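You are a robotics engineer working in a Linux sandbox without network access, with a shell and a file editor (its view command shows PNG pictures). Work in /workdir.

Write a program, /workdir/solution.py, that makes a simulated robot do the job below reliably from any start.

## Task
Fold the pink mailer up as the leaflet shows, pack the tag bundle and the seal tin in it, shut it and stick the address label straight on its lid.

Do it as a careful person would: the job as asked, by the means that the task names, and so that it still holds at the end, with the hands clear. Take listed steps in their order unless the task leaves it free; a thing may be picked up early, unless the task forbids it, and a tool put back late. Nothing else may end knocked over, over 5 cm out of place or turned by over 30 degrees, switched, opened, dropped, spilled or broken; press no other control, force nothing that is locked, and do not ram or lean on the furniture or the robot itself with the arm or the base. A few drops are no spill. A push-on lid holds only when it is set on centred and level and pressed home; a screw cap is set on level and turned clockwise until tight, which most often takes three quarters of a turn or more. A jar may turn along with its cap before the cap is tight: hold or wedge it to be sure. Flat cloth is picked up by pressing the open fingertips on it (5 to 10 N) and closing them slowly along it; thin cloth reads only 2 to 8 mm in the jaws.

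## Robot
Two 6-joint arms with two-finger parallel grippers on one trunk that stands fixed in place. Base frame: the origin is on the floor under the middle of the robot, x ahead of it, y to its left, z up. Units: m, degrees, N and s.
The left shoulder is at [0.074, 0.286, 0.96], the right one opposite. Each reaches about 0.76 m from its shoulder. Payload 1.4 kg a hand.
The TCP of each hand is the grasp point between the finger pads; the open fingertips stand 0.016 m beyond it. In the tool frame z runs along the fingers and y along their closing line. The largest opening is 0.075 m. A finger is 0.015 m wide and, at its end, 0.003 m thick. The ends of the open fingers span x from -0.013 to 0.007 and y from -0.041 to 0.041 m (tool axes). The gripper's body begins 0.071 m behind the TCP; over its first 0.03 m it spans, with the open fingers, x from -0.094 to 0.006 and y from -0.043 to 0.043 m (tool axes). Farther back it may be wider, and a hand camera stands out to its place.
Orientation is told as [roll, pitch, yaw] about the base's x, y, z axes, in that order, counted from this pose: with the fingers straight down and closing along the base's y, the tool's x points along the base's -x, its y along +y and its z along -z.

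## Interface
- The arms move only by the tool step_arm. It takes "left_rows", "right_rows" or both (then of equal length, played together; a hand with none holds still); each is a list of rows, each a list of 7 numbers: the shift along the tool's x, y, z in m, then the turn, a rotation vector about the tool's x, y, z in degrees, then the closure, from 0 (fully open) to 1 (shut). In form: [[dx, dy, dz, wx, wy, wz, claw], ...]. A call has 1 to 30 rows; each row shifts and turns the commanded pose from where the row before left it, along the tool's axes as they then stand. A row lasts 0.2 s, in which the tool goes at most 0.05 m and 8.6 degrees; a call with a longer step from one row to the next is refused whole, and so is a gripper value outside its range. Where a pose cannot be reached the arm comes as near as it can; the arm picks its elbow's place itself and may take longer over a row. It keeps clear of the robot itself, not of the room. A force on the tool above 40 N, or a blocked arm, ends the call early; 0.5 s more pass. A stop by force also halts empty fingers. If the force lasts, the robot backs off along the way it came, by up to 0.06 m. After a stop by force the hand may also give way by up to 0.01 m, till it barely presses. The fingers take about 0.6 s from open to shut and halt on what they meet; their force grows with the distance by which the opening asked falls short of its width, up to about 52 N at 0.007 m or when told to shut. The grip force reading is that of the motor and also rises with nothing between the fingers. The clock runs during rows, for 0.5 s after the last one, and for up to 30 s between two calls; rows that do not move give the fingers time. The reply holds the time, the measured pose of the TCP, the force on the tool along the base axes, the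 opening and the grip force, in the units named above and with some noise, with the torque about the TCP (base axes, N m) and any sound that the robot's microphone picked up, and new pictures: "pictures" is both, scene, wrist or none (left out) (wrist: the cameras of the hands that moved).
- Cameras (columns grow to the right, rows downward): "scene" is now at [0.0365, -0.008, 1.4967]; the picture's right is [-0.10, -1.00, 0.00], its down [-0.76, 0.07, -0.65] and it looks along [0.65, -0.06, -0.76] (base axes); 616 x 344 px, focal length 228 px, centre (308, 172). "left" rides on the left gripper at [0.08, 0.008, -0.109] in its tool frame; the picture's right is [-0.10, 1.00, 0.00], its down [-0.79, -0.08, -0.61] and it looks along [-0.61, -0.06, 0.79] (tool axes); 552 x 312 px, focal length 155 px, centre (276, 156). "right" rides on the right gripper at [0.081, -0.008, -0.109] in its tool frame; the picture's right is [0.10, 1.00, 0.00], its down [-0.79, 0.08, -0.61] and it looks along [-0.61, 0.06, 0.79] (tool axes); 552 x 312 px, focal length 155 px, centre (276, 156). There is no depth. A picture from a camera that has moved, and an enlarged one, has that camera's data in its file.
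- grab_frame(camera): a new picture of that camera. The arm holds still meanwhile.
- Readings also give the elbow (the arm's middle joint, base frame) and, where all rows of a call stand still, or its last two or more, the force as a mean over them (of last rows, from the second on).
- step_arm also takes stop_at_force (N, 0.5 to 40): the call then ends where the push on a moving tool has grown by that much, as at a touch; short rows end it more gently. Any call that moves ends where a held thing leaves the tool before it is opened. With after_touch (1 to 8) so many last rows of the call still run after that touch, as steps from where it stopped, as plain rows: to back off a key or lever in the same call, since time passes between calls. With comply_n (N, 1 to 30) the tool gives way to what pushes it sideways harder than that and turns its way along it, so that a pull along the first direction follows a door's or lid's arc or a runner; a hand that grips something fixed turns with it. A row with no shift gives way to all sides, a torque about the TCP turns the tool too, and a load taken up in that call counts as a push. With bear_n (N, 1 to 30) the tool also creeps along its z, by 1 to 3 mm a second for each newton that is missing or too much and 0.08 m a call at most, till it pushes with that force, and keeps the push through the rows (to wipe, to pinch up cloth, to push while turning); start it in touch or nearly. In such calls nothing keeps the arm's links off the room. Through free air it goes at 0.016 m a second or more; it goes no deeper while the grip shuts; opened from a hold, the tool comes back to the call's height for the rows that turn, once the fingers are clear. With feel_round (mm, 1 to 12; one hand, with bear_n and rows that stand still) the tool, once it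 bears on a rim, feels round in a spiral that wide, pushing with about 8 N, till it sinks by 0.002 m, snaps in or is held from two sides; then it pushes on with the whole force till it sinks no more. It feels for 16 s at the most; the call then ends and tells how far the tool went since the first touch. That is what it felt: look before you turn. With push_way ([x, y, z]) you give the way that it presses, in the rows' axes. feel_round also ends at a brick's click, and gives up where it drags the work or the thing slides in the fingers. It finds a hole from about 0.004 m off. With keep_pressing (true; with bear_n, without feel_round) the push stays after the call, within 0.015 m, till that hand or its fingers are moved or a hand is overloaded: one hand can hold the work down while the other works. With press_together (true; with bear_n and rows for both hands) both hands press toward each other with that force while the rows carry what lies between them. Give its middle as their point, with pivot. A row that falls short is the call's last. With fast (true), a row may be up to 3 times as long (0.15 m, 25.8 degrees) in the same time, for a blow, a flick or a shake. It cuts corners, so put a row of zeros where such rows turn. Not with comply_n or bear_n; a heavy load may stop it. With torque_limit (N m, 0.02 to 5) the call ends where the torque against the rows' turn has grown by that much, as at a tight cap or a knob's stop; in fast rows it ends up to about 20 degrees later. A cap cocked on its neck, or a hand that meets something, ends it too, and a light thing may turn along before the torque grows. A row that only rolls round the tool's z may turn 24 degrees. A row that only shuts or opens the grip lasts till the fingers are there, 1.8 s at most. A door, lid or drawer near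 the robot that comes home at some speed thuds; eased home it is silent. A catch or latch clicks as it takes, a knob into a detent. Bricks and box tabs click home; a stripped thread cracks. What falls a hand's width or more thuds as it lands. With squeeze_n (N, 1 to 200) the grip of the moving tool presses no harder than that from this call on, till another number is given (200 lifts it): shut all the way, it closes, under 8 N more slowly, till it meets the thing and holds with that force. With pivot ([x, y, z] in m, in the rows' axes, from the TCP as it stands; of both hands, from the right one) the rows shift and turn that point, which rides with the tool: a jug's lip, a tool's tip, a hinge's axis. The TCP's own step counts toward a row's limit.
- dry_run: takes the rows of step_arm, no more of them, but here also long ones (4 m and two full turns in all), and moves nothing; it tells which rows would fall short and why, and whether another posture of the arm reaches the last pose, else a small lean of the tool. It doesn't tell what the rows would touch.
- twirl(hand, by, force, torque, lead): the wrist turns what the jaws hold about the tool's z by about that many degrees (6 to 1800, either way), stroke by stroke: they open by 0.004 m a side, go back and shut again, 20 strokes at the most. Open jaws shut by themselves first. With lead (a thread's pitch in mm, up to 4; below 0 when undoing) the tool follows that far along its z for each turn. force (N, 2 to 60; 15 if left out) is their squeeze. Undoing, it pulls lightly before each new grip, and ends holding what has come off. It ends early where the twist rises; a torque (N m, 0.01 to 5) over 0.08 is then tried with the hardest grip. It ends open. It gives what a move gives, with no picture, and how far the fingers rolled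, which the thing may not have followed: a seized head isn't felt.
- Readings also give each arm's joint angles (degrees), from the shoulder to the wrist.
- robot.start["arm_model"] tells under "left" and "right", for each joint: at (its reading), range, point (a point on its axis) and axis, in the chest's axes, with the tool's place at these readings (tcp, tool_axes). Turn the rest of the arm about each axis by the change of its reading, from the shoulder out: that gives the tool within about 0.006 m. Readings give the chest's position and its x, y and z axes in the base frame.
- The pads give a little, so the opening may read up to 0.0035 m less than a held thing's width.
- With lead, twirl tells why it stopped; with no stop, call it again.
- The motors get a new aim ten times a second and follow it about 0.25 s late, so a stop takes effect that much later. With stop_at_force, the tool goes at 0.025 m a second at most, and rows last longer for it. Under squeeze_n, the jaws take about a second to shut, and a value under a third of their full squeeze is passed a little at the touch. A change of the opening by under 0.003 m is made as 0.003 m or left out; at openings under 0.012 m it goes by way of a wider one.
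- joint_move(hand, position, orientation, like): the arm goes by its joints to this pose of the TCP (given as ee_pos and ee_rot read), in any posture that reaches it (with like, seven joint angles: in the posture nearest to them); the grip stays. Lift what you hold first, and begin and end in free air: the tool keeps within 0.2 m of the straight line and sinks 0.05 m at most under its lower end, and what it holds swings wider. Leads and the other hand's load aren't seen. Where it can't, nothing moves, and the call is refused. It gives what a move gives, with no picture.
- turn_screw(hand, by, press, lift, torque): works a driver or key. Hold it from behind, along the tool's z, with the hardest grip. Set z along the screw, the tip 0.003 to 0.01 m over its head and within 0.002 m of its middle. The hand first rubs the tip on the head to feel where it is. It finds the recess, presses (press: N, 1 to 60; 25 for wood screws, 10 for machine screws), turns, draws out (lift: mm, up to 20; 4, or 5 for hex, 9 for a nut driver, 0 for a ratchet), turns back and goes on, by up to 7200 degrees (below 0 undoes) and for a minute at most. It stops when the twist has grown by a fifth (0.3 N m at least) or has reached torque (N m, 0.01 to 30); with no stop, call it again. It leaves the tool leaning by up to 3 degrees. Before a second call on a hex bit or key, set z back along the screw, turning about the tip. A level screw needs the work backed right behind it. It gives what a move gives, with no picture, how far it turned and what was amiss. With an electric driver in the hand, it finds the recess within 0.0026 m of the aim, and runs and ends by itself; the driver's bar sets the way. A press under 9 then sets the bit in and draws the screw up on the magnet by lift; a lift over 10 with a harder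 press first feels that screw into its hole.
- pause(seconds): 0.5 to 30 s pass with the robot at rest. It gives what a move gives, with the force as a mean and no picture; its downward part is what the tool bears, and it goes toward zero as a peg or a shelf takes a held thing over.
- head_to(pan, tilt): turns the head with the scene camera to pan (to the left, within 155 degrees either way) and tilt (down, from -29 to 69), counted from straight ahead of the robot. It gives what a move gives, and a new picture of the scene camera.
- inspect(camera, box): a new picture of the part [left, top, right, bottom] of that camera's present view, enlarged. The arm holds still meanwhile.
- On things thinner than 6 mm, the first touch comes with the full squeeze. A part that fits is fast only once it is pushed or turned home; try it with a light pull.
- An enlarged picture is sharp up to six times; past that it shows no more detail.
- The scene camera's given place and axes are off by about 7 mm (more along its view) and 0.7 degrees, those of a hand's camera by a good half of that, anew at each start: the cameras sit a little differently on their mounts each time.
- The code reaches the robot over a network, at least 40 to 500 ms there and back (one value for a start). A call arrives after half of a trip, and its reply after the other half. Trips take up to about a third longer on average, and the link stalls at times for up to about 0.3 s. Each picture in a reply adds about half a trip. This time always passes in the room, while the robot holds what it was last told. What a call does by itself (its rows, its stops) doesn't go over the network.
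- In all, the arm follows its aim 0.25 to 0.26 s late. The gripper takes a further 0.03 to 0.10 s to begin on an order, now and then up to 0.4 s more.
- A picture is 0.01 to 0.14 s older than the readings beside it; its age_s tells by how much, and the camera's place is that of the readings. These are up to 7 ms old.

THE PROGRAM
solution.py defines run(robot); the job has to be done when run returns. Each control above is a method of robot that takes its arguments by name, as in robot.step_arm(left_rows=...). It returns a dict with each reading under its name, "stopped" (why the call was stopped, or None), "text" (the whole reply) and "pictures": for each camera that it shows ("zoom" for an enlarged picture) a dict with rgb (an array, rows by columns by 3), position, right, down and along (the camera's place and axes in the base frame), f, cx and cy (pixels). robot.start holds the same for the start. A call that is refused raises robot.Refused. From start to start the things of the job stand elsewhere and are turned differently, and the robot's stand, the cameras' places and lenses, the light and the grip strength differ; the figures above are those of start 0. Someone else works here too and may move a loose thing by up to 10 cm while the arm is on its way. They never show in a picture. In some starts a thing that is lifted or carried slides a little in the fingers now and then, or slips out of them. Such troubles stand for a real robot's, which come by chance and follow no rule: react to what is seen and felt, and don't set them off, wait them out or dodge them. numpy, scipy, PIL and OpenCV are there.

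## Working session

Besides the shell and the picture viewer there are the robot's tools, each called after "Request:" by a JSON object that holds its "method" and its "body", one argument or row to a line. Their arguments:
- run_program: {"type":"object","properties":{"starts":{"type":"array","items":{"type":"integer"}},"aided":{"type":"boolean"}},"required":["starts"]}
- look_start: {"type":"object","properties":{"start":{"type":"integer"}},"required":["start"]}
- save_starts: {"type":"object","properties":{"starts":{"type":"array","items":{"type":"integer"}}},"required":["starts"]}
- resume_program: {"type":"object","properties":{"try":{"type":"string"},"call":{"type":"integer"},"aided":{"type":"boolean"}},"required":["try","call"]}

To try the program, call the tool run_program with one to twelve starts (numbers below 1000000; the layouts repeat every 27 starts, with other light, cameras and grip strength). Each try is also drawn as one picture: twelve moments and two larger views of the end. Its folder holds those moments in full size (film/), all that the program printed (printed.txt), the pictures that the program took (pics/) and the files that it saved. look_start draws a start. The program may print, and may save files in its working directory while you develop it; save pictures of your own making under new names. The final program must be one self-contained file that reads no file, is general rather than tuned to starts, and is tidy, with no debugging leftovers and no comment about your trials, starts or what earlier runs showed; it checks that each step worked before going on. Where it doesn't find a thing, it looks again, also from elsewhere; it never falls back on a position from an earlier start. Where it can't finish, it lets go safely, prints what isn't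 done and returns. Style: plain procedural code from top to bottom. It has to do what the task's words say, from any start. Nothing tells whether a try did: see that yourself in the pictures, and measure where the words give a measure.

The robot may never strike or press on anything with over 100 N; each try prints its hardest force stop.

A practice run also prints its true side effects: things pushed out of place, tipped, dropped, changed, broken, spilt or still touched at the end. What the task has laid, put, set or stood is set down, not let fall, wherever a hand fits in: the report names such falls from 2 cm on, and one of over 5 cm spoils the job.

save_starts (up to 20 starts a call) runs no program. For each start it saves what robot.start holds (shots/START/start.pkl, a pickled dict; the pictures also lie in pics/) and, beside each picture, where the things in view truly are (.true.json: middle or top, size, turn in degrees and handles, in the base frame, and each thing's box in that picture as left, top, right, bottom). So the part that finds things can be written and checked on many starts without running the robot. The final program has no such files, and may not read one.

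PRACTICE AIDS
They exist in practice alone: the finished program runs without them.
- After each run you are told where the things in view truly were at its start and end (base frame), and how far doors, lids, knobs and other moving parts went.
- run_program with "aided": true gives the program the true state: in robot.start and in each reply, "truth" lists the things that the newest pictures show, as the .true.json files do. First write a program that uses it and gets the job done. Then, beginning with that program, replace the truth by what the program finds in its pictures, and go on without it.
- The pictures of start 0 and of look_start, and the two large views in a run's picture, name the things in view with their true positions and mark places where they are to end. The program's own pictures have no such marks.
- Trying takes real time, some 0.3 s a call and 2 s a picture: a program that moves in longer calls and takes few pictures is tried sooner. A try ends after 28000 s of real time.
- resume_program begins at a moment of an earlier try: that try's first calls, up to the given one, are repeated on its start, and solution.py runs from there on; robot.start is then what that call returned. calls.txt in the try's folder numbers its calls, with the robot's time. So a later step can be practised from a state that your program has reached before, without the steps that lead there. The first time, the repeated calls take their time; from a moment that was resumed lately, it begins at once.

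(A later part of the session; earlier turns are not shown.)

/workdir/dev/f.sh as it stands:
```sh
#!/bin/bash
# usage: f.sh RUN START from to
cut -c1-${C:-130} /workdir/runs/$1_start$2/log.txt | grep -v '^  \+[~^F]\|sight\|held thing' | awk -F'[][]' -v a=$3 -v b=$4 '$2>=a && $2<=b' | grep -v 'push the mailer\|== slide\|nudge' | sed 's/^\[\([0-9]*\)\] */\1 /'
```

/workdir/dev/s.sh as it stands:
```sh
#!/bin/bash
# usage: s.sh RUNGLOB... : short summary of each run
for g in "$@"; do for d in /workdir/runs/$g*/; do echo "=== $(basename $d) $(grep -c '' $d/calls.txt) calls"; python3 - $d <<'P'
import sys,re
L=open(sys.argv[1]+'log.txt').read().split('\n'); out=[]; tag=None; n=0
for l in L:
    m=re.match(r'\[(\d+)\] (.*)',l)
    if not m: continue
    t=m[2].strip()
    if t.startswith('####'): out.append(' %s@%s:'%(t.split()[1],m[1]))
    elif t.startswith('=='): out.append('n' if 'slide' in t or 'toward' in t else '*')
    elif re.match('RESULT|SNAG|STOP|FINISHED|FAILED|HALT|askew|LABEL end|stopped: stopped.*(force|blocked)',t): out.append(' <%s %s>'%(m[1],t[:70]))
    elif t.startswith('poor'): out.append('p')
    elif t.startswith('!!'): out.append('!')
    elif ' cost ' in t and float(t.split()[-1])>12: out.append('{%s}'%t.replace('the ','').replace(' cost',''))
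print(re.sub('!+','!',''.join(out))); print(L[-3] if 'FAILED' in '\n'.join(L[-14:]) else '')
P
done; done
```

Request:
{"method": "run_program", "body": {
  "starts": [163,169,156,129,134,139],
  "aided": true
}}

```text
start 163: the program ran to its end; ended at 1525 s after 676 calls; force stops 0; side effects: none; picture: runs/110_start163/film.png
truly, at the start (base frame, m): pink mailer middle [0.473, 0.279, 0.751], turned -24.0 degrees; tag bundle middle [0.532, -0.26, 0.768], turned 33.0 degrees; pink mailer inside top [0.475, 0.283, 0.752], turned -24.0 degrees; seal tin middle [0.574, -0.325, 0.767], turned 33.0 degrees; address label middle [0.483, -0.184, 0.834], turned 33.0 degrees; pink mailer left front ear middle [0.341, 0.246, 0.751], turned to -0.0 degrees (shut 90.0, open 0.0); pink mailer front wall middle [0.439, 0.202, 0.751], turned to 0.0 degrees (shut 90.0, open 0.0); pink mailer left outer wall middle [0.368, 0.326, 0.751], turned to -0.0 degrees (shut 90.0, open 0.0); pink mailer left wall top middle [0.34, 0.338, 0.751], turned to -0.0 degrees (shut 90.0, open 0.0); pink mailer left inner wall middle [0.311, 0.351, 0.751], turned to -0.0 degrees (shut 90.0, open 0.0); pink mailer right front ear middle [0.539, 0.159, 0.751], turned to -0.0 degrees (shut 90.0, open 0.0); pink mailer left back ear middle [0.408, 0.399, 0.751], turned to 0.0 degrees (shut 90.0, open 0.0); pink mailer back wall middle [0.508, 0.357, 0.751], turned to -0.0 degrees (shut 90.0, open 0.0); pink mailer right outer wall middle [0.579, 0.233, 0.751], turned to -0.0 degrees (shut 90.0, open 0.0); label feeder middle [0.461, -0.15, 0.796], turned 33.0 degrees; pink mailer right wall top middle [0.607, 0.22, 0.751], turned to 0.0 degrees (shut 90.0, open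 0.0)
truly, at the end (base frame, m): pink mailer middle [0.38, 0.233, 0.751], turned -81.0 degrees; tag bundle middle [0.532, -0.26, 0.768], turned 33.0 degrees; pink mailer inside top [0.384, 0.233, 0.752], turned -81.0 degrees; seal tin middle [0.574, -0.325, 0.767], turned 33.0 degrees; address label middle [0.483, -0.184, 0.834], turned 33.0 degrees; pink mailer left lid wing middle [0.441, 0.342, 0.863], turned to 17.3 degrees (shut 90.0, open 0.0); pink mailer left wall top middle [0.368, 0.316, 0.809], turned to 93.2 degrees (shut 90.0, open 0.0); pink mailer left front ear middle [0.336, 0.311, 0.779], turned to 89.5 degrees (shut 90.0, open 0.0); pink mailer left outer wall middle [0.367, 0.318, 0.78], turned to 89.6 degrees (shut 90.0, open 0.0); pink mailer left inner wall middle [0.368, 0.313, 0.78], turned to 87.2 degrees (shut 90.0, open 0.0); pink mailer left back ear middle [0.4, 0.32, 0.779], turned to 89.5 degrees (shut 90.0, open 0.0); pink mailer tuck flap middle [0.496, 0.25, 0.931], turned to 0.1 degrees (shut 90.0, open 0.0); pink mailer lid middle [0.461, 0.245, 0.858], turned to -23.2 degrees (shut 90.0, open 0.0); pink mailer front wall middle [0.324, 0.224, 0.78], turned to 89.0 degrees (shut 90.0, open 0.0); pink mailer back wall middle [0.437, 0.241, 0.78], turned to 87.6 degrees (shut 90.0, open 0.0); pink mailer right lid wing middle [0.456, 0.16, 0.869], turned to 74.1 degrees (shut 90.0, open 0.0)
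truly, parts that move: pink mailer left front ear turns from 90 (shut) to 0 (open) degrees: -0 at the start, -0 to 155.1 on the way, 89.5 at the end; pink mailer front wall turns from 90 (shut) to 0 (open) degrees: 0 at the start, -8 to 91 on the way, 89 at the end; pink mailer left outer wall turns from 90 (shut) to 0 (open) degrees: -0 at the start, -0.1 to 90.5 on the way, 89.6 at the end; pink mailer left wall top turns from 90 (shut) to 0 (open) degrees: -0 at the start, -0 to 104.8 on the way, 93.2 at the end; pink mailer left inner wall turns from 90 (shut) to 0 (open) degrees: -0 at the start, -0 to 101.2 on the way, 87.2 at the end; pink mailer right front ear turns from 90 (shut) to 0 (open) degrees: -0 at the start, -0 to 153 on the way, 89.3 at the end; pink mailer left back ear turns from 90 (shut) to 0 (open) degrees: 0 at the start, -22.9 to 151.7 on the way, 89.5 at the end; pink mailer back wall turns from 90 (shut) to 0 (open) degrees: -0 at the start, -0.8 to 150.2 on the way, 87.6 at the end
While trying to close the right side: the side did not rise.
While trying to close the right side: the side did not rise.
While trying to close the right side: the side did not rise.
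While trying to close the sides: could not close the right side.
While trying to close the right side: the side did not rise.
While trying to close the right side: the side did not rise.
While trying to close the right side: the side did not rise.
While trying to close the right side: the side did not rise.
While trying to close the sides: could not close the right side.
Not done: close the sides, pack the mailer, shut it, stick the label on.

start 169: the program ran to its end; ended at 1616 s after 709 calls; force stops 0; side effects: none; picture: runs/110_start169/film.png
truly, at the start (base frame, m): pink mailer middle [0.415, 0.256, 0.751], turned -106.0 degrees; tag bundle middle [0.506, -0.145, 0.768], turned -171.0 degrees; pink mailer inside top [0.419, 0.255, 0.752], turned -106.0 degrees; seal tin middle [0.495, -0.069, 0.767], turned -171.0 degrees; address label middle [0.52, -0.235, 0.834], turned -171.0 degrees; pink mailer right front ear middle [0.305, 0.176, 0.751], turned to -0.0 degrees (shut 90.0, open 0.0); pink mailer right wall top middle [0.374, 0.115, 0.751], turned to 0.0 degrees (shut 90.0, open 0.0); pink mailer right outer wall middle [0.383, 0.145, 0.751], turned to -0.0 degrees (shut 90.0, open 0.0); pink mailer right inner wall middle [0.365, 0.086, 0.751], turned to 0.0 degrees (shut 90.0, open 0.0); pink mailer front wall middle [0.334, 0.28, 0.751], turned to -0.0 degrees (shut 90.0, open 0.0); pink mailer right back ear middle [0.465, 0.129, 0.751], turned to 0.0 degrees (shut 90.0, open 0.0); pink mailer back wall middle [0.497, 0.232, 0.751], turned to -0.0 degrees (shut 90.0, open 0.0); pink mailer left front ear middle [0.366, 0.383, 0.751], turned to -0.0 degrees (shut 90.0, open 0.0); pink mailer right lid wing middle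 [0.551, 0.112, 0.751], turned to 0.0 degrees (shut 90.0, open 0.0); label feeder middle [0.526, -0.275, 0.796], turned -171.0 degrees; pink mailer left outer wall middle [0.448, 0.366, 0.751], turned to -0.0 degrees (shut 90.0, open 0.0)
truly, at the end (base frame, m): address label middle [0.367, 0.111, 0.808], turned 171.0 degrees; label feeder middle [0.526, -0.275, 0.796], turned -171.0 degrees; pink mailer front wall middle [0.391, 0.159, 0.78], turned to 89.6 degrees (shut 90.0, open 0.0); pink mailer tuck flap middle [0.39, 0.157, 0.779], turned to 88.2 degrees (shut 90.0, open 0.0); pink mailer right wall top middle [0.299, 0.117, 0.809], turned to 89.3 degrees (shut 90.0, open 0.0); pink mailer right lid wing middle [0.306, 0.117, 0.785], turned to 92.0 degrees (shut 90.0, open 0.0); pink mailer right outer wall middle [0.297, 0.118, 0.78], turned to 89.5 degrees (shut 90.0, open 0.0); pink mailer lid middle [0.382, 0.104, 0.807], turned to 91.3 degrees (shut 90.0, open 0.0)
truly, parts that move: pink mailer right front ear turns from 90 (shut) to 0 (open) degrees: -0 at the start, -0 to 150.6 on the way, 89.5 at the end; pink mailer right wall top turns from 90 (shut) to 0 (open) degrees: 0 at the start, -0.1 to 101.4 on the way, 89.3 at the end; pink mailer right outer wall turns from 90 (shut) to 0 (open) degrees: -0 at the start, -0 to 90.5 on the way, 89.5 at the end; pink mailer right inner wall turns from 90 (shut) to 0 (open) degrees: 0 at the start, 0 to 94.6 on the way, 90.1 at the end; pink mailer front wall turns from 90 (shut) to 0 (open) degrees: -0 at the start, -7.9 to 91.5 on the way, 89.6 at the end; pink mailer right back ear turns from 90 (shut) to 0 (open) degrees: 0 at the start, -18.3 to 142 on the way, 89.5 at the end; pink mailer back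 wall turns from 90 (shut) to 0 (open) degrees: -0 at the start, -1 to 148.6 on the way, 90.8 at the end; pink mailer left front ear turns from 90 (shut) to 0 (open) degrees: -0 at the start, -0 to 157 on the way, 89.5 at the end
While trying to pack the tag bundle: the tag bundle is not in the jaws.
The mailer is folded, packed, shut and labelled.

start 156: the program ran to its end; ended at 1932 s after 809 calls; force stops 1, the hardest at 40 N; side effects: none; picture: runs/110_start156/film.png
truly, at the start (base frame, m): pink mailer middle [0.441, 0.218, 0.751], turned -87.0 degrees; tag bundle middle [0.645, -0.075, 0.768], turned 109.0 degrees; pink mailer inside top [0.445, 0.218, 0.752], turned -87.0 degrees; seal tin middle [0.718, -0.05, 0.767], turned 109.0 degrees; address label middle [0.559, -0.104, 0.834], turned 109.0 degrees; pink mailer right front ear middle [0.363, 0.106, 0.751], turned to -0.0 degrees (shut 90.0, open 0.0); pink mailer front wall middle [0.357, 0.214, 0.751], turned to -0.0 degrees (shut 90.0, open 0.0); pink mailer right outer wall middle [0.447, 0.103, 0.751], turned to 0.0 degrees (shut 90.0, open 0.0); pink mailer right wall top middle [0.448, 0.072, 0.751], turned to 0.0 degrees (shut 90.0, open 0.0); pink mailer left front ear middle [0.353, 0.322, 0.751], turned to -0.0 degrees (shut 90.0, open 0.0); pink mailer right inner wall middle [0.45, 0.041, 0.751], turned to 0.0 degrees (shut 90.0, open 0.0); pink mailer left outer wall middle [0.436, 0.333, 0.751], turned to 0.0 degrees (shut 90.0, open 0.0); pink mailer right back ear middle [0.53, 0.114, 0.751], turned to 0.0 degrees (shut 90.0, open 0.0); pink mailer back wall middle [0.526, 0.222, 0.751], turned to -0.0 degrees (shut 90.0, open 0.0); pink mailer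 left wall top middle [0.435, 0.364, 0.751], turned to 0.0 degrees (shut 90.0, open 0.0); pink mailer left inner wall middle [0.433, 0.395, 0.751], turned to 0.0 degrees (shut 90.0, open 0.0)
truly, at the end (base frame, m): address label middle [0.385, 0.101, 0.808], turned 133.0 degrees; pink mailer right wall top middle [0.345, 0.149, 0.809], turned to 88.8 degrees (shut 90.0, open 0.0); pink mailer right outer wall middle [0.343, 0.15, 0.78], turned to 89.6 degrees (shut 90.0, open 0.0); pink mailer right lid wing middle [0.351, 0.142, 0.785], turned to 97.0 degrees (shut 90.0, open 0.0); pink mailer right back ear middle [0.322, 0.127, 0.778], turned to 89.5 degrees (shut 90.0, open 0.0); pink mailer front wall middle [0.443, 0.126, 0.78], turned to 89.8 degrees (shut 90.0, open 0.0)
truly, parts that move: pink mailer right front ear turns from 90 (shut) to 0 (open) degrees: -0 at the start, -0 to 144.9 on the way, 89.5 at the end; pink mailer front wall turns from 90 (shut) to 0 (open) degrees: -0 at the start, -8.1 to 91.8 on the way, 89.8 at the end; pink mailer right outer wall turns from 90 (shut) to 0 (open) degrees: 0 at the start, -0.1 to 90.5 on the way, 89.6 at the end; pink mailer right wall top turns from 90 (shut) to 0 (open) degrees: 0 at the start, -0.1 to 102 on the way, 88.8 at the end; pink mailer left front ear turns from 90 (shut) to 0 (open) degrees: -0 at the start, -0 to 158.5 on the way, 89.5 at the end; pink mailer right inner wall turns from 90 (shut) to 0 (open) degrees: 0 at the start, 0 to 103.1 on the way, 90.9 at the end; pink mailer left outer wall turns from 90 (shut) to 0 (open) degrees: 0 at the start, -0.1 to 90.5 on the way, 89.5 at the end; pink mailer right back ear turns from 90 (shut) to 0 (open) degrees: 0 at the start, -16.8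 to 145.6 on the way, 89.5 at the end
While trying to pack the tag bundle: the arms were stopped: stopped in row 6 (right hand): the force on the tool passed its limit at 40 N (the readings are from after the stop); the commanded pose is now the measured one.
While trying to pack the tag bundle: found no room to pack the tag bundle.
The mailer is folded, packed, shut and labelled.

start 129: the program ran to its end; ended at 2026 s after 909 calls; force stops 0; side effects: none; picture: runs/110_start129/film.png
truly, at the start (base frame, m): pink mailer middle [0.441, 0.218, 0.751], turned -87.0 degrees; tag bundle middle [0.645, -0.074, 0.768], turned 109.0 degrees; pink mailer inside top [0.445, 0.218, 0.752], turned -87.0 degrees; seal tin middle [0.718, -0.05, 0.767], turned 109.0 degrees; address label middle [0.559, -0.104, 0.834], turned 109.0 degrees; pink mailer front wall middle [0.357, 0.214, 0.751], turned to -0.0 degrees (shut 90.0, open 0.0); pink mailer right front ear middle [0.363, 0.106, 0.751], turned to -0.0 degrees (shut 90.0, open 0.0); pink mailer left front ear middle [0.353, 0.322, 0.751], turned to -0.0 degrees (shut 90.0, open 0.0); pink mailer right outer wall middle [0.447, 0.103, 0.751], turned to 0.0 degrees (shut 90.0, open 0.0); pink mailer right wall top middle [0.448, 0.072, 0.751], turned to 0.0 degrees (shut 90.0, open 0.0); pink mailer right inner wall middle [0.45, 0.041, 0.751], turned to 0.0 degrees (shut 90.0, open 0.0); pink mailer left outer wall middle [0.436, 0.333, 0.751], turned to 0.0 degrees (shut 90.0, open 0.0); pink mailer back wall middle [0.526, 0.222, 0.751], turned to -0.0 degrees (shut 90.0, open 0.0); pink mailer left wall top middle [0.435, 0.364, 0.751], turned to 0.0 degrees (shut 90.0, open 0.0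); pink mailer right back ear middle [0.53, 0.114, 0.751], turned to 0.0 degrees (shut 90.0, open 0.0); pink mailer left inner wall middle [0.433, 0.395, 0.751], turned to 0.0 degrees (shut 90.0, open 0.0)
truly, at the end (base frame, m): address label middle [0.383, 0.103, 0.808], turned 131.0 degrees; pink mailer right wall top middle [0.343, 0.147, 0.809], turned to 87.5 degrees (shut 90.0, open 0.0); pink mailer right outer wall middle [0.341, 0.149, 0.78], turned to 89.6 degrees (shut 90.0, open 0.0); pink mailer right lid wing middle [0.349, 0.142, 0.785], turned to 94.6 degrees (shut 90.0, open 0.0); pink mailer right back ear middle [0.32, 0.126, 0.778], turned to 89.5 degrees (shut 90.0, open 0.0); pink mailer front wall middle [0.441, 0.124, 0.78], turned to 89.7 degrees (shut 90.0, open 0.0); pink mailer tuck flap middle [0.439, 0.123, 0.779], turned to 88.2 degrees (shut 90.0, open 0.0)
truly, parts that move: pink mailer front wall turns from 90 (shut) to 0 (open) degrees: -0 at the start, -7.4 to 91.8 on the way, 89.7 at the end; pink mailer right front ear turns from 90 (shut) to 0 (open) degrees: -0 at the start, -0 to 144.5 on the way, 89.5 at the end; pink mailer left front ear turns from 90 (shut) to 0 (open) degrees: -0 at the start, -0.3 to 152.1 on the way, 89.5 at the end; pink mailer right outer wall turns from 90 (shut) to 0 (open) degrees: 0 at the start, -0.1 to 90.5 on the way, 89.6 at the end; pink mailer right wall top turns from 90 (shut) to 0 (open) degrees: 0 at the start, -0.1 to 102.9 on the way, 87.5 at the end; pink mailer right inner wall turns from 90 (shut) to 0 (open) degrees: 0 at the start, -0.1 to 96.6 on the way, 92.2 at the end; pink mailer left outer wall turns from 90 (shut) to 0 (open) degrees: 0 at the start, 0 to 90.5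 on the way, 89.6 at the end; pink mailer back wall turns from 90 (shut) to 0 (open) degrees: -0 at the start, -1.3 to 155 on the way, 90.8 at the end
While trying to pack the tag bundle: found no room to pack the tag bundle.
While trying to pack the seal tin: the mailer has moved.
While trying to pack the seal tin: the seal tin is not in the jaws.
The mailer is folded, packed, shut and labelled.

start 134: the program ran to its end; ended at 1800 s after 760 calls; force stops 0; side effects: none; picture: runs/110_start134/film.png
truly, at the start (base frame, m): pink mailer middle [0.504, 0.099, 0.751], turned 4.0 degrees; tag bundle middle [0.648, -0.276, 0.768], turned 87.0 degrees; pink mailer inside top [0.504, 0.103, 0.752], turned 4.0 degrees; seal tin middle [0.725, -0.28, 0.767], turned 87.0 degrees; address label middle [0.558, -0.27, 0.834], turned 87.0 degrees; pink mailer left inner wall middle [0.327, 0.087, 0.751], turned to -0.0 degrees (shut 90.0, open 0.0); pink mailer left wall top middle [0.358, 0.089, 0.751], turned to -0.0 degrees (shut 90.0, open 0.0); pink mailer left outer wall middle [0.389, 0.091, 0.751], turned to -0.0 degrees (shut 90.0, open 0.0); pink mailer left back ear middle [0.39, 0.175, 0.751], turned to 0.0 degrees (shut 90.0, open 0.0); pink mailer left front ear middle [0.402, 0.008, 0.751], turned to -0.0 degrees (shut 90.0, open 0.0); pink mailer left lid wing middle [0.393, 0.262, 0.751], turned to 0.0 degrees (shut 90.0, open 0.0); pink mailer back wall middle [0.498, 0.184, 0.751], turned to -0.0 degrees (shut 90.0, open 0.0); pink mailer front wall middle [0.51, 0.015, 0.751], turned to 0.0 degrees (shut 90.0, open 0.0); pink mailer lid middle [0.492, 0.268, 0.751], turned to 0.0 degrees (shut 90.0, open 0.0); pink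 mailer tuck flap middle [0.486, 0.348, 0.751], turned to -0.0 degrees (shut 90.0, open 0.0); pink mailer right back ear middle [0.606, 0.19, 0.751], turned to 0.0 degrees (shut 90.0, open 0.0)
truly, at the end (base frame, m): pink mailer middle [0.417, 0.115, 0.751], turned 121.0 degrees; tag bundle middle [0.428, 0.077, 0.761], turned -150.0 degrees; pink mailer inside top [0.413, 0.113, 0.752], turned 121.0 degrees; seal tin middle [0.414, 0.146, 0.76], turned -91.0 degrees; address label middle [0.409, 0.136, 0.808], turned 120.0 degrees; pink mailer right wall top middle [0.374, 0.187, 0.809], turned to 89.4 degrees (shut 90.0, open 0.0); pink mailer right outer wall middle [0.373, 0.189, 0.78], turned to 89.5 degrees (shut 90.0, open 0.0); label feeder middle [0.518, -0.268, 0.796], turned 87.0 degrees; pink mailer right inner wall middle [0.375, 0.184, 0.781], turned to 90.2 degrees (shut 90.0, open 0.0); pink mailer right lid wing middle [0.378, 0.18, 0.785], turned to 93.6 degrees (shut 90.0, open 0.0); pink mailer right back ear middle [0.347, 0.171, 0.778], turned to 89.5 degrees (shut 90.0, open 0.0); pink mailer lid middle [0.416, 0.114, 0.807], turned to 91.5 degrees (shut 90.0, open 0.0); pink mailer front wall middle [0.465, 0.143, 0.78], turned to 89.5 degrees (shut 90.0, open 0.0); pink mailer tuck flap middle [0.463, 0.142, 0.779], turned to 88.0 degrees (shut 90.0, open 0.0)
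truly, parts that move: pink mailer left inner wall turns from 90 (shut) to 0 (open) degrees: -0 at the start, -0 to 96.4 on the way, 90.8 at the end; pink mailer left wall top turns from 90 (shut) to 0 (open) degrees: -0 at the start, -0 to 101.1 on the way, 88.7 at the end; pink mailer left outer wall turns from 90 (shut) to 0 (open) degrees: -0 at the start, -0.1 to 90.5 on the way, 89.5 at the end; pink mailer left back ear turns from 90 (shut) to 0 (open) degrees: 0 at the start, -15.1 to 151.6 on the way, 89.5 at the end; pink mailer left front ear turns from 90 (shut) to 0 (open) degrees: -0 at the start, -0 to 147.6 on the way, 89.5 at the end; pink mailer left lid wing turns from 90 (shut) to 0 (open) degrees: 0 at the start, 0 to 154.7 on the way, 90.4 at the end; pink mailer back wall turns from 90 (shut) to 0 (open) degrees: -0 at the start, -0.8 to 147.8 on the way, 90.7 at the end; pink mailer front wall turns from 90 (shut) to 0 (open) degrees: 0 at the start, -5.9 to 91.5 on the way, 89.5 at the end
The mailer is folded, packed, shut and labelled.

start 139: the program ran to its end; ended at 1991 s after 803 calls; force stops 0; side effects: none; picture: runs/110_start139/film.png
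truly, at the start (base frame, m): pink mailer middle [0.462, 0.206, 0.751], turned -123.0 degrees; tag bundle middle [0.635, -0.149, 0.768], turned 81.0 degrees; pink mailer inside top [0.465, 0.203, 0.752], turned -123.0 degrees; seal tin middle [0.712, -0.161, 0.767], turned 81.0 degrees; address label middle [0.546, -0.135, 0.834], turned 81.0 degrees; pink mailer right front ear middle [0.333, 0.16, 0.751], turned to -0.0 degrees (shut 90.0, open 0.0); pink mailer right wall top middle [0.382, 0.083, 0.751], turned to -0.0 degrees (shut 90.0, open 0.0); pink mailer right outer wall middle [0.399, 0.109, 0.751], turned to -0.0 degrees (shut 90.0, open 0.0); pink mailer right inner wall middle [0.365, 0.057, 0.751], turned to -0.0 degrees (shut 90.0, open 0.0); pink mailer front wall middle [0.391, 0.252, 0.751], turned to 0.0 degrees (shut 90.0, open 0.0); pink mailer right back ear middle [0.473, 0.07, 0.751], turned to 0.0 degrees (shut 90.0, open 0.0); pink mailer back wall middle [0.533, 0.159, 0.751], turned to -0.0 degrees (shut 90.0, open 0.0); pink mailer left front ear middle [0.451, 0.342, 0.751], turned to -0.0 degrees (shut 90.0, open 0.0); pink mailer left outer wall middle [0.524, 0.302, 0.751], turned to -0.0 degrees (shut 90.0, open 0.0); pink mailer right lid wing middle [0.551, 0.03, 0.751], turned to 0.0 degrees (shut 90.0, open 0.0); pink mailer lid middle [0.603, 0.114, 0.751], turned to 0.0 degrees (shut 90.0, open 0.0)
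truly, at the end (base frame, m): pink mailer middle [0.442, 0.045, 0.751], turned -157.0 degrees; address label middle [0.43, 0.032, 0.808], turned 23.0 degrees
truly, parts that move: pink mailer right front ear turns from 90 (shut) to 0 (open) degrees: -0 at the start, -0 to 146.9 on the way, 89.5 at the end; pink mailer right wall top turns from 90 (shut) to 0 (open) degrees: -0 at the start, -0.2 to 100.7 on the way, 89.9 at the end; pink mailer right outer wall turns from 90 (shut) to 0 (open) degrees: -0 at the start, -0.1 to 90.5 on the way, 89.5 at the end; pink mailer right inner wall turns from 90 (shut) to 0 (open) degrees: -0 at the start, -0 to 94.6 on the way, 89.5 at the end; pink mailer front wall turns from 90 (shut) to 0 (open) degrees: 0 at the start, -8.6 to 91.5 on the way, 89.5 at the end; pink mailer right back ear turns from 90 (shut) to 0 (open) degrees: 0 at the start, -19.3 to 145.7 on the way, 89.5 at the end; pink mailer back wall turns from 90 (shut) to 0 (open) degrees: -0 at the start, -1.4 to 149 on the way, 91 at the end; pink mailer left front ear turns from 90 (shut) to 0 (open) degrees: -0 at the start, -0 to 158.6 on the way, 89.5 at the end
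While trying to close the left side: the arms were stopped: stopped in row 8 (right hand): the arm was blocked; the commanded pose is now the measured one.
The mailer is folded, packed, shut and labelled.
```

```bash
cd /workdir; dev/s.sh 110 | sed -E 's/ [a-z]+@[0-9]+:\*?p*( |$)/ /g; s/\{hold mailer (1|2)[0-9.]+\}//g; s/\^+//g; s/<[0-9]+ (stopped|STOP|FINISHED|askew)[^>]*>//g; s/RESULT The mailer.*/OK/' | cut -c1-900; grep -n "####" runs/110_start163/log.txt | cut -c1-60 | tr '\n' ';'
```

```text
=== 110_start129 909 calls
 back@76:*nn front@148:* over@167:*{fold back 15.7}* bleft@223:* fright@264:* sleft@300:* sright@353:* tag@396:**p{pack tag bundle 110.4} <412 SNAG pack the tag bundle : found no room to pack the tag bundle>*!{pack tag bundle 18.7}!p sea@546:*{pack seal tin 26.7}!p <610 SNAG pack the seal tin : the mailer has moved>!p*{pack seal tin 16.4} <668 SNAG pack the seal tin : the seal tin is not in the jaws>p*{pack seal tin 23.3}!pp wright@732:*p lid@749:***pp label@837:*nppp  <908 LABEL end [24.  1. 57.] yaw -2.0 tilt 2 [0.806, 0.81]> <908 OK

=== 110_start134 760 calls
 back@75:*n{push mailer 17.0}nnnn front@181:* bright@216:* lean@252: fleft@269:* sleft@286:* sright@334:*!p tag@374:*{pack tag bundle 25.5}ppp sea@466:*{pack seal tin 16.3}pp wleft@519:*p*p*p lid@592:***ppp label@674:*npnp{take label 14.8}pp  <759 LABEL end [22. -4. 57.] yaw -1.0 tilt 2 [0.806, 0.81]> <759 OK

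=== 110_start139 803 calls
 back@75:*nnn front@161:* over@179:*{fold back 16.6} bleft@216:* fright@257:* fleft@274:** sleft@303:*   <344 SNAG close the left side : the arms were stopped: stopped in row 8 (ri> tag@395:**{pack tag bundle 13.6}pp sea@523:*{pack seal tin 43.6}!pp wleft@557:*p*p*p wright@615:** lid@649:***p label@735:*n press@786:!  <802 LABEL end [16.  7. 57.] yaw 0.0 tilt 2 [0.807, 0.81]> <802 OK

=== 110_start156 809 calls
 back@76:*n front@138:* over@154:*{fold back 16.0} bleft@189:* fright@229:* sleft@266:* sright@314:* tag@356:**p   <384 SNAG pack the tag bundle : the arms were stopped: stopped in row 6 (ri>p*{pack tag bundle 104.5} <399 SNAG pack the tag bundle : found no room to pack the tag bundle>p*!p sea@524:*{pack seal tin 59.4}!pp wleft@581:*p*p*p lid@654:***p label@737:*nppp  <808 LABEL end [21.  4. 57.] yaw 0.0 tilt 2 [0.806, 0.81]> <808 OK

=== 110_start163 676 calls
nnn back@181:*nn front@256:* over@273:*{fold back 14.7} bright@291:** lean@346:* fright@367:** sleft@412:* sright@461:** <546 SNAG close the right side : the side did not rise>* <567 SNAG close the right side : the side did not rise>* <587 SNAG close the right side : the side did not rise> <592 SNAG close the sides : could not close the right side> sright@592:* <608 SNAG close the right side : the side did not rise>* <629 SNAG close the right side : the side did not rise>* <650 SNAG close the right side : the side did not rise>* <670 SNAG close the right side : the side did not rise> <675 SNAG close the sides : could not close the right side> <675 RESULT Not done: close the sides, pack the mailer, shut it, stick the > 

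=== 110_start169 709 calls
n back@157:*n front@220:* bright@252:* lean@287:* fleft@325:* sleft@343:* tag@425:*{pack tag bundle 18.7} <443 SNAG pack the tag bundle : the tag bundle is not in the jaws>*{pack tag bundle 12.1} wleft@539:* lid@572:***p label@655:*  <708 LABEL end [16. -5. 57.] yaw 0.0 tilt 2 [0.806, 0.81]> <708 OK

29:[181] #### back  t=287 real=293;55:[239] #### half  t=418 real=465;63:[256] #### front  t=474 real=549;70:[273] #### over  t=520 real=608;78:[291] #### bright  t=577 real=688;92:[327] #### bleft  t=682 real=828;100:[346] #### lean  t=736 real=899;106:[367] #### fright  t=792 real=997;117:[394] #### fleft  t=866 real=1135;124:[412] #### sleft  t=920 real=1243;142:[461] #### sright  t=1085 real=1679;218:[592] #### sleft  t=1337 real=2267;219:[592] #### sright  t=1337 real=2267;
```

```bash
cd /workdir; sed -n 245,357p src/i_fold.py
```

```text
def set_lid(most,tries):
    for _ in range(tries):
        if S['box']['lid']+extra_lean()>most: attempt('lean the lid back',at_home,lean_lid_back,moved=['back','lid'])
#= The side walls
def direction(angle): return np.array([np.cos(np.radians(angle)),np.sin(np.radians(angle))])
def straddle(box,s,upper,lean,width,push,y=-11):
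    """Jaws across side s, given by the upper or inner fingertip's (x, z) and their width in mm."""
    middle=upper+direction(-lean)*width/2
    return spot(box,'base',s*middle[0],y,middle[1]),box['R']@turn(Y,s*lean)@turn(X,29)@turn(Z,90)@DOWN,closure(width/1000),box['R']@[s*push[0],0,push[1]]
def raising(box,s,k):
    """The k-th of seven stances that lift a side from underneath."""
    angle,out,width=((14,38,0),(26,38,0),(40,38,0),(52,36,0),(64,30,30),(77,24,45),(90,20,45))[k]; normal=direction(angle+90)
    return straddle(box,s,[85.8,0]+direction(angle)*(63+out)-normal*3,55,width,normal*1.9,np.interp(angle,[14,52],[-30,-11]))
def rolling(box,s):
    """One finger stays outside the wall while the other rolls the rim and the lining over the ears."""
    way=[]
    for angle,out,width in ((115,24,45),(140,22,45),(165,18,34),(190,16,31)):
        normal=direction(angle+90); way.append(straddle(box,s,[85.8,58.7]+direction(angle)*out-normal,55,width,np.minimum(normal*150/out,[-2,9])))
    return way
# Ways to lock a side, tried in turn: the force on the rim, a tighter pinch in mm, an inward push, more lean.
KNACKS=((11,0,0,0),(16,2,2,0),(16,3.5,0,4),(20,1,3,-3))
def locking(box,s,knack=KNACKS[0]):
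    """Crease the rim, take the lining down inside, and pinch and rock it until its tabs click."""
    force,tighter,inward,more=knack; way=[]
    stations=[(53,53,20,-1.5,force),(35,36,34,0,5),(15,31,44,0,2)]
    stations+=[(lean+more,ajar,depth,-inward,down) for lean,ajar,depth,down in ((-4,28,48,1),(-4,14,49,0),(-4,0,50,0),(3,7,50,0),(8,7,50,0),(8,0,50,2),(0,0,50,2))]
    for lean,ajar,depth,out,down in stations:
        upper=[80.4,59]-depth*direction(90-ajar); width=max(5,(87-upper[0])/direction(lean)[0])+8*(lean>50)-tighter*(ajar==0)
        way.append(straddle(box,s,upper,lean,width,(out,-down)))
    return way
def lifted(box):
    """The mailer held up for a finger to get under a side: only its front, while it is limp."""
    return dict(box,p=box['p']+0.04*Z) if S['locked'] else tipped(box,22,front=68)
def side_ways(hand,start,end):
    """The mailer's states and the hand's stances, from under the side to half way up."""
    s=-SIDE[hand]; states=[dict(on_the_way(start,end,share),front=88 if S['locked'] else 78) for share in (0,0.1,0.4,0.7,1)]
    way=[raising(state,s,k) for k,state in enumerate(states)]; tip,R=way[0][:2]
    return states,[(tip+start['R']@[s*x,0,z],R,1) for x,z in ((0.042,0.03),(0.042,-0.012),(0,-0.012),(0,0))],way
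def side_station(hand):
    """Where to lift the mailer for a finger to get under a side, and where to close that side."""
    s=-SIDE[hand]; room=thinned(S['room']); options=[]
    for y,yaw in [(y,yaw) for y in (0.15,0.17,0.2,0.23) for yaw in (-90,-82,-98)]:
        end=dict(station(0.385,y,yaw,**{hand+' wall':50}),front=90,**{hand+' wall':S['box'][hand+' wall']}); cost=worst(hand,[drawn_back(raising(end,s,1),0.05)]+[raising(end,s,k) for k in (1,3,5,6)]+rolling(end,s)+locking(end,s),room)+abs(yaw+90)/20+abs(y-0.15)*20
        for aside,up in [(aside,up) for aside in (0,0.04,0.08) for up in (0,0.04,0.08)[:3 if S['locked'] else 1]]:
            start=dict(end,p=end['p']+[0,-SIDE[hand]*aside,up]); _,entry,way=side_ways(hand,start,end)
            options.append((cost+worst(hand,entry+way,room)+10*(aside+up),(start,end)))
    return affordable(cheapest(options),'close the %s side'%hand)
def raise_side(hand,start,end):
    """Lift the gripped mailer, get a finger under its side and bend that up while setting it down."""
    s=-SIDE[hand]; other=OTHER[hand]; box=S['box']; states,entry,way=side_ways(hand,start,end)
    if S['locked']: carry(other,[dict(box,p=box['p']+0.02*Z),lifted(start)])
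    else: carry(other,[dict(box,front=80),dict(start,front=80),tipped(start,12,front=68),lifted(start)])
    log_peek(); travel(hand,entry[0]); go(hand,entry[1:],step=0.012); carry(other,states[:1],0 if S['locked'] else 6)
    move({hand:way,other:[(*gripping(state,S[other]['grip']),-6*Z*(state['p'][2]<DESK+0.002)) for state in states]},step=0.012); carry(other,[end],9)
    follow(hand,[raising(end,s,5),raising(end,s,6)],3); go(hand,[raising(end,s,k)[:3] for k in (5,4,3,2)]); S['box'][hand+' wall']=50; back_off(hand)
def push_upright(hand):
    box=S['box']; states=[dict(box,back=angle) for angle in np.linspace(box['back']-5,98,3)]
    plan=affordable(plan_push(hand,'back',[('lid',-SIDE[hand]*65,y) for y in (165,145,200,218)]+[(hand+' wing',-SIDE[hand]*98,195)],states,[0,0.04,0.08],0,things=around(hand)),'push the back wall upright')
    enter(hand,plan); go(hand,plan['way'],step=0.012,hold=1)
    # The longer a crease is held, the less it springs back.
    for _ in range(3 if box['back']<73 or S[hand]['rounds'] else 1): wait(20)
    log_peek(); go(hand,plan['leave']); box['back']=85
def meeting(box,hand):
    """The way from outside a half raised side to where its lining lies over the ears."""
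    s=-SIDE[hand]
    if box[hand+' rim']+box[hand+' lining']>40: way=[straddle(box,s,np.array([x,26])-70*direction(-55),55,70,(push,0)) for x,push in ((135,0),(105,-1),(88,-2))]+rolling(box,s)[2:]
    else: way=[raising(box,s,k) for k in range(int(np.clip(box[hand+' wall']/13-1.7,0,4)),7)]+rolling(box,s)
    return [drawn_back(way[0],0.05),way[0][:3]],way[1:]
def mark_closed(hand):
    S['box'].update(dict.fromkeys(side_parts(hand),90),front=88,back=88); S['locked']|={'front','back',*side_parts(hand)}
def lock_side(hand):
    """Roll the lining over the ears and rock it until its tabs click into the base."""
    box=S['box']; S['heard']=''; entry,way=meeting(box,hand); travel(hand,entry[0]); go(hand,entry[1]); settle(hand); follow(hand,way,3); log_peek()
    for again in range(3):
        way=locking(box,-SIDE[hand],KNACKS[S[hand]['rounds']%len(KNACKS)]); S[hand]['rounds']+=1
        rise=[([stance[:3] for stance in way[4:0:-1]],0.008,0)] if again else []; rock=[(way[6:8],0.025,2),(way[8],0.025,3),(way[9],0.025,2)]
        for part,step,rest in [*rise,(way[0],0.008,12),(way[1:4],0.008,1),(way[4:6],0.002,3),*rock,*rock]:
            if 'click' not in S['heard']: go(hand,part,step=step,hold=rest); log_lock(hand,rest)
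        if 'click' in S['heard']: break
    log('heard',S[hand]['rounds'],S['heard']); go(hand,(None,None,None),hold=2); log_peek(); box.update(dict.fromkeys(side_parts(hand),90),front=88,back=88)
    if 'click' in S['heard']: mark_closed(hand)
    go(hand,(None,None,closure(opening(hand)+0.02)),hold=3); go(hand,(S[hand]['goal'][0]+[0,0.01*SIDE[hand],0.064],None,None))
def stays_closed(hand):
    """Whether a side that no hand holds stands closed; if its tabs are out, it springs open."""
    parts=side_parts(hand); sprung=dict(S['box'],**dict(zip(parts,(50,42,60,80,80))),front=88 if S['locked'] else 52)
    look(*parts[:3],others=[sprung]); wall,rim,lining=(S['box'][n] for n in parts[:3])
    return wall>80 and wall+rim+lining>255
def close_side(hand):
    s=-SIDE[hand]; other=OTHER[hand]; wall,rim=side_parts(hand)[:2]; set_lid(3,1)
    for end in ('back','front') if S['box'][wall]<25 else (): set_ear(hand,end)
    start,end=side_station(hand); states=[lifted(start)]+side_ways(hand,start,end)[0]+[end]
    things=np.r_[sweep(hand,[raising(end,s,4)]+rolling(end,s)+locking(end,s)),S['room']]
    grip_wall(other,affordable(plan_side_grip(other,states,things) if S['locked'] else plan_grip(other,[-s*20,-s*30,-s*40],states,things),'hold the mailer',40))
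    if S['box'][wall]<25: raise_side(hand,start,end)
    else: carry(other,[dict(S['box'],front=85),dict(end,front=85),end]); carry(other,[end],9)
    park(hand); look(wall,rim,others=[dict(S['box'],**{wall:3,rim:angle}) for angle in (0,45)])
    if S['box'][wall]<25:
        # An ear that stands out keeps the wall down, so that the rim bends instead.
        S['box'].update({ear:min(S['box'][ear],74) for ear in side_parts(hand)[3:] if S['box'][rim]>15}); raise RuntimeError('the side did not rise')
    if not S['locked']: push_upright(hand)
    lock_side(hand); park(hand); release(other); park(other)
    if wall not in S['locked'] and stays_closed(hand): mark_closed(hand)
def raise_walls():
    step('back',insist,'lift the lid',bent('back',17),lift_lid,moved=['back'])
    step('half',insist,'raise the back wall',lambda:bent('back',42-0.7*min(0,S['box']['lid']))(),bend_back,[('tuck',-55,235),('lid',-68,212)],108,moved=['back'])
    step('front',insist,'raise the front wall',bent('front',30),raise_front,moved=['front','back'])
    step('over',insist,'stand the back wall up',bent('back',84),at_home,bend_back,[('lid',-66,toward_hinge)],152,moved=['back','lid'])
def fold_ears():
    for hand in ('right','left'): step('b'+hand,set_ear,hand,'back')
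    step('lean',set_lid,-9,3)
    for hand in ('right','left'): step('f'+hand,set_ear,hand,'front')
def close_sides():
    for hand in HANDS: step('s'+hand,insist,'close the %s side'%hand,lambda:hand+' wall' in S['locked'],close_side,hand,moved=side_parts(hand)[:3])
```

```bash
cd /workdir; python3 dev/tidy.py /workdir/final.py; cp final.py solution.py; cp final.py /tmp/final_B.py; C=150 dev/f.sh 110 163 412 590 | head -70; ls runs/110_start163 | grep "^v[45]" | tr '\n' ' '
```

```text
4462 lines; 0 too long
412 look (413 175 -87 t0) 0.85 T(408 177 751 -87 t0)  front 48 back 75 lid -23 RFE ?/92 RBE ?/88 RG ?/47 LFE 91 LBE 86 LG 17/28
412 #### sleft  t=920 real=1243
412 == close the left side
412 close the left side cost 1.1
412 hold the mailer cost 20.2
417 grip right front [ 0.02  -0.088  0.   ] opening 0.0015
428 look (387 149 -99 t0) 0.87 T(384 151 751 -99 t1)  front 90 back 74 lid ?/-21 RFE 89 RBE 85/88 RG 47 LFE 91 LBE 89 LW 42/46 LG ?/27
428 push the back wall upright cost 1.3
445 lock 1 lag [-1  5  6] gap 46.2 grip 3
447 lock 1 lag [0 4 2] gap 28.9 grip 1
450 lock 1 lag [-1 -1 -1] gap 7.0 grip 4
451 lock 1 lag [-1  1  1] gap 12.9 grip 0
452 SOUND heard: click, click
452 lock 1 lag [-3  2  1] gap 10.0 grip 31
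452 heard 1 heard: click, click
461 look (389 149 -99 t0) 0.82 T(385 151 751 -99 t0)  lid -20 RFE ?/89 RBE ?/88 RG ?/47 LG 18/23
461 #### sright  t=1085 real=1679
461 == close the right side
461 close the right side cost 8.3
461 hold the mailer cost 10.4
465 grip left base [-0.083 -0.015  0.032] opening 0.0056
476 look (382 232 -82 t0) 0.76 T(378 234 751 -81 t0)  lid -25 RFE 89 RBE 85/91 RW ?/44 RG ?/48 LG 18/27
485 lock 1 lag [-16  13  17] gap 45.1 grip 0
486 lock 1 lag [-44  10   1] gap 27.8 grip 0
487 lock 1 lag [-19   6  -4] gap 5.2 grip 0
488 lock 1 lag [-13   6   2] gap 11.8 grip 0
489 lock 1 lag [-9  6  8] gap 5.9 grip 0
490 lock 1 lag [-21   5   7] gap 5.6 grip 0
491 lock 1 lag [-16   6   9] gap 12.6 grip 0
492 lock 1 lag [-12   7  10] gap 7.4 grip 1
493 lock 1 lag [-22   6   7] gap 7.0 grip 0
494 lock 2 lag [-15   4  14] gap 31.1 grip 0
495 lock 2 lag [-13   5  17] gap 44.8 grip 0
496 T(379 252 751 -80 t0)  front 89 back 87 RFE 90 RBE 88 RW 78 RR 8 LFE 90 LBE 90 LW 90 LR 94 LL 87
497 lock T(379 252 751 -80 t0)  front 89 back 87 RFE 90 RBE 88 RW 78 RR 8 LFE 90 LBE 90 LW 90 LR 94 LL 87
498 lock 2 lag [-36   9   1] gap 28.5 grip 0
499 lock 2 lag [-10   5  -4] gap 4.8 grip 0
500 T(379 251 751 -80 t0)  front 89 back 86 RFE 103 RBE 98 RW 91 RR 27 LFE 90 LBE 90 LW 90 LR 94 LL 87
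501 lock T(379 251 751 -80 t0)  front 89 back 86 RFE 103 RBE 98 RW 91 RR 27 LFE 90 LBE 90 LW 90 LR 94 LL 87
502 lock 2 lag [-4  4  1] gap 12.6 grip 0
503 lock 2 lag [1 4 4] gap 4.4 grip 0
504 T(379 251 751 -80 t0)  front 89 back 87 RFE 93 RBE 92 RW 90 RR 15 LFE 90 LBE 90 LW 90 LR 94 LL 87
505 lock T(379 251 751 -80 t0)  front 89 back 87 RFE 93 RBE 92 RW 90 RR 15 LFE 90 LBE 90 LW 90 LR 94 LL 87
506 lock 2 lag [-9  3  2] gap 4.4 grip 0
507 lock 2 lag [-5  4  4] gap 12.2 grip 0
508 lock 2 lag [1 4 7] gap 4.1 grip 0
509 T(379 251 751 -80 t0)  front 89 back 87 RFE 91 RBE 90 RW 90 RR 15 LFE 90 LBE 90 LW 90 LR 94 LL 87
510 lock T(379 251 751 -80 t0)  front 89 back 87 RFE 91 RBE 90 RW 90 RR 15 LFE 90 LBE 90 LW 90 LR 94 LL 87
511 lock 2 lag [-10   2   4] gap 4.1 grip 0
512 lock 3 lag [-11   3  14] gap 32.6 grip 0
513 lock 3 lag [-10   3  17] gap 45.1 grip 0
514 T(379 254 751 -80 t0)  front 89 back 87 RFE 90 RBE 88 RW 80 RR 8 LFE 90 LBE 90 LW 90 LR 94 LL 86
515 lock T(379 254 751 -80 t0)  front 89 back 87 RFE 90 RBE 88 RW 80 RR 8 LFE 90 LBE 90 LW 90 LR 94 LL 86
516 lock 3 lag [-33   4   4] gap 28.1 grip 0
517 lock 3 lag [-8  0  0] gap 3.3 grip 0
518 T(380 251 751 -80 t0)  front 89 back 88 RFE 94 RBE 92 RW 90 RR 23 RL 5 LFE 90 LBE 90 LW 90 LR 94 LL 86
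519 lock T(380 251 751 -80 t0)  front 89 back 88 RFE 94 RBE 92 RW 90 RR 23 RL 5 LFE 90 LBE 90 LW 90 LR 94 LL 86
520 lock 3 lag [-3 -1  6] gap 12.9 grip 0
521 lock 3 lag [-3  0 10] gap 2.2 grip 0
522 T(380 251 751 -80 t0)  front 89 back 87 RFE 90 RBE 89 RW 88 RR 12 LFE 90 LBE 90 LW 90 LR 94 LL 86
523 lock T(380 251 751 -80 t0)  front 89 back 87 RFE 90 RBE 89 RW 88 RR 12 LFE 90 LBE 90 LW 90 LR 94 LL 86
524 lock 3 lag [-10  -1   9] gap 2.6 grip 2
525 lock 3 lag [-6  1  6] gap 12.6 grip 0
526 lock 3 lag [-6  2 10] gap 3.0 grip 0
527 T(380 251 751 -80 t0)  front 89 back 87 RFE 90 RBE 89 RW 87 RR 11 LFE 90 LBE 90 LW 90 LR 94 LL 86
528 lock T(380 251 751 -80 t0)  front 89 back 87 RFE 90 RBE 89 RW 87 RR 11 LFE 90 LBE 90 LW 90 LR 94 LL 86
529 lock 3 lag [-10   1  10] gap 3.0 grip 2
529 heard 3 
538 look (386 235 -82 t0) 0.70 T(382 237 751 -81 t0)  lid -24 RFE ?/93 RBE ?/90 RW ?/54 RR ?/96 RL ?/87 RG 74 LG 17/25
539 look (386 235 -82 t0) 0.72 T(382 237 751 -81 t0)  lid -24 RFE ?/92 RBE ?/89 RW ?/54 RR ?/96 RL ?/87 RG 74 LG 17/25
v412_026_look.jpg v428_027_look.jpg v461_028_look.jpg v476_029_look.jpg v496_030_wrist.jpg v497_031_lock.jpg v500_032_wrist.jpg v501_033_lock.jpg v504_034_wrist.jpg v505_035_lock.jpg v509_036_wrist.jpg v510_037_lock.jpg v514_038_wrist.jpg v515_039_lock.jpg v518_040_wrist.jpg v519_041_lock.jpg v522_042_wrist.jpg v523_043_lock.jpg v527_044_wrist.jpg v528_045_lock.jpg v538_046_look.jpg v539_047_look.jpg v546_048_look.jpg v551_049_look.jpg v567_050_look.jpg v572_051_look.jpg v587_052_look.jpg v592_053_look.jpg 
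```

```bash
cd /workdir; cmp solution.py final.py && echo same; wc -l solution.py; ls runs | tail -8; grep -n "def stays_closed" -A45 src/*.py | head -90
```

```text
same
4461 solution.py
109_start172
109_start173
110_start129
110_start134
110_start139
110_start156
110_start163
110_start169
src/i_fold.py:327:def stays_closed(hand):
src/i_fold.py-328-    """Whether a side that no hand holds stands closed; if its tabs are out, it springs open."""
src/i_fold.py-329-    parts=side_parts(hand); sprung=dict(S['box'],**dict(zip(parts,(50,42,60,80,80))),front=88 if S['locked'] else 52)
src/i_fold.py-330-    look(*parts[:3],others=[sprung]); wall,rim,lining=(S['box'][n] for n in parts[:3])
src/i_fold.py-331-    return wall>80 and wall+rim+lining>255
src/i_fold.py-332-def close_side(hand):
src/i_fold.py-333-    s=-SIDE[hand]; other=OTHER[hand]; wall,rim=side_parts(hand)[:2]; set_lid(3,1)
src/i_fold.py-334-    for end in ('back','front') if S['box'][wall]<25 else (): set_ear(hand,end)
src/i_fold.py-335-    start,end=side_station(hand); states=[lifted(start)]+side_ways(hand,start,end)[0]+[end]
src/i_fold.py-336-    things=np.r_[sweep(hand,[raising(end,s,4)]+rolling(end,s)+locking(end,s)),S['room']]
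src/i_fold.py-337-    grip_wall(other,affordable(plan_side_grip(other,states,things) if S['locked'] else plan_grip(other,[-s*20,-s*30,-s*40],states,things),'hold the mailer',40))
src/i_fold.py-338-    if S['box'][wall]<25: raise_side(hand,start,end)
src/i_fold.py-339-    else: carry(other,[dict(S['box'],front=85),dict(end,front=85),end]); carry(other,[end],9)
src/i_fold.py-340-    park(hand); look(wall,rim,others=[dict(S['box'],**{wall:3,rim:angle}) for angle in (0,45)])
src/i_fold.py-341-    if S['box'][wall]<25:
src/i_fold.py-342-        # An ear that stands out keeps the wall down, so that the rim bends instead.
src/i_fold.py-343-        S['box'].update({ear:min(S['box'][ear],74) for ear in side_parts(hand)[3:] if S['box'][rim]>15}); raise RuntimeError('the side did not rise')
src/i_fold.py-344-    if not S['locked']: push_upright(hand)
src/i_fold.py-345-    lock_side(hand); park(hand); release(other); park(other)
src/i_fold.py-346-    if wall not in S['locked'] and stays_closed(hand): mark_closed(hand)
src/i_fold.py-347-def raise_walls():
src/i_fold.py-348-    step('back',insist,'lift the lid',bent('back',17),lift_lid,moved=['back'])
src/i_fold.py-349-    step('half',insist,'raise the back wall',lambda:bent('back',42-0.7*min(0,S['box']['lid']))(),bend_back,[('tuck',-55,235),('lid',-68,212)],108,moved=['back'])
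src/i_fold.py-350-    step('front',insist,'raise the front wall',bent('front',30),raise_front,moved=['front','back'])
src/i_fold.py-351-    step('over',insist,'stand the back wall up',bent('back',84),at_home,bend_back,[('lid',-66,toward_hinge)],152,moved=['back','lid'])
src/i_fold.py-352-def fold_ears():
src/i_fold.py-353-    for hand in ('right','left'): step('b'+hand,set_ear,hand,'back')
src/i_fold.py-354-    step('lean',set_lid,-9,3)
src/i_fold.py-355-    for hand in ('right','left'): step('f'+hand,set_ear,hand,'front')
src/i_fold.py-356-def close_sides():
src/i_fold.py-357-    for hand in HANDS: step('s'+hand,insist,'close the %s side'%hand,lambda:hand+' wall' in S['locked'],close_side,hand,moved=side_parts(hand)[:3])
```

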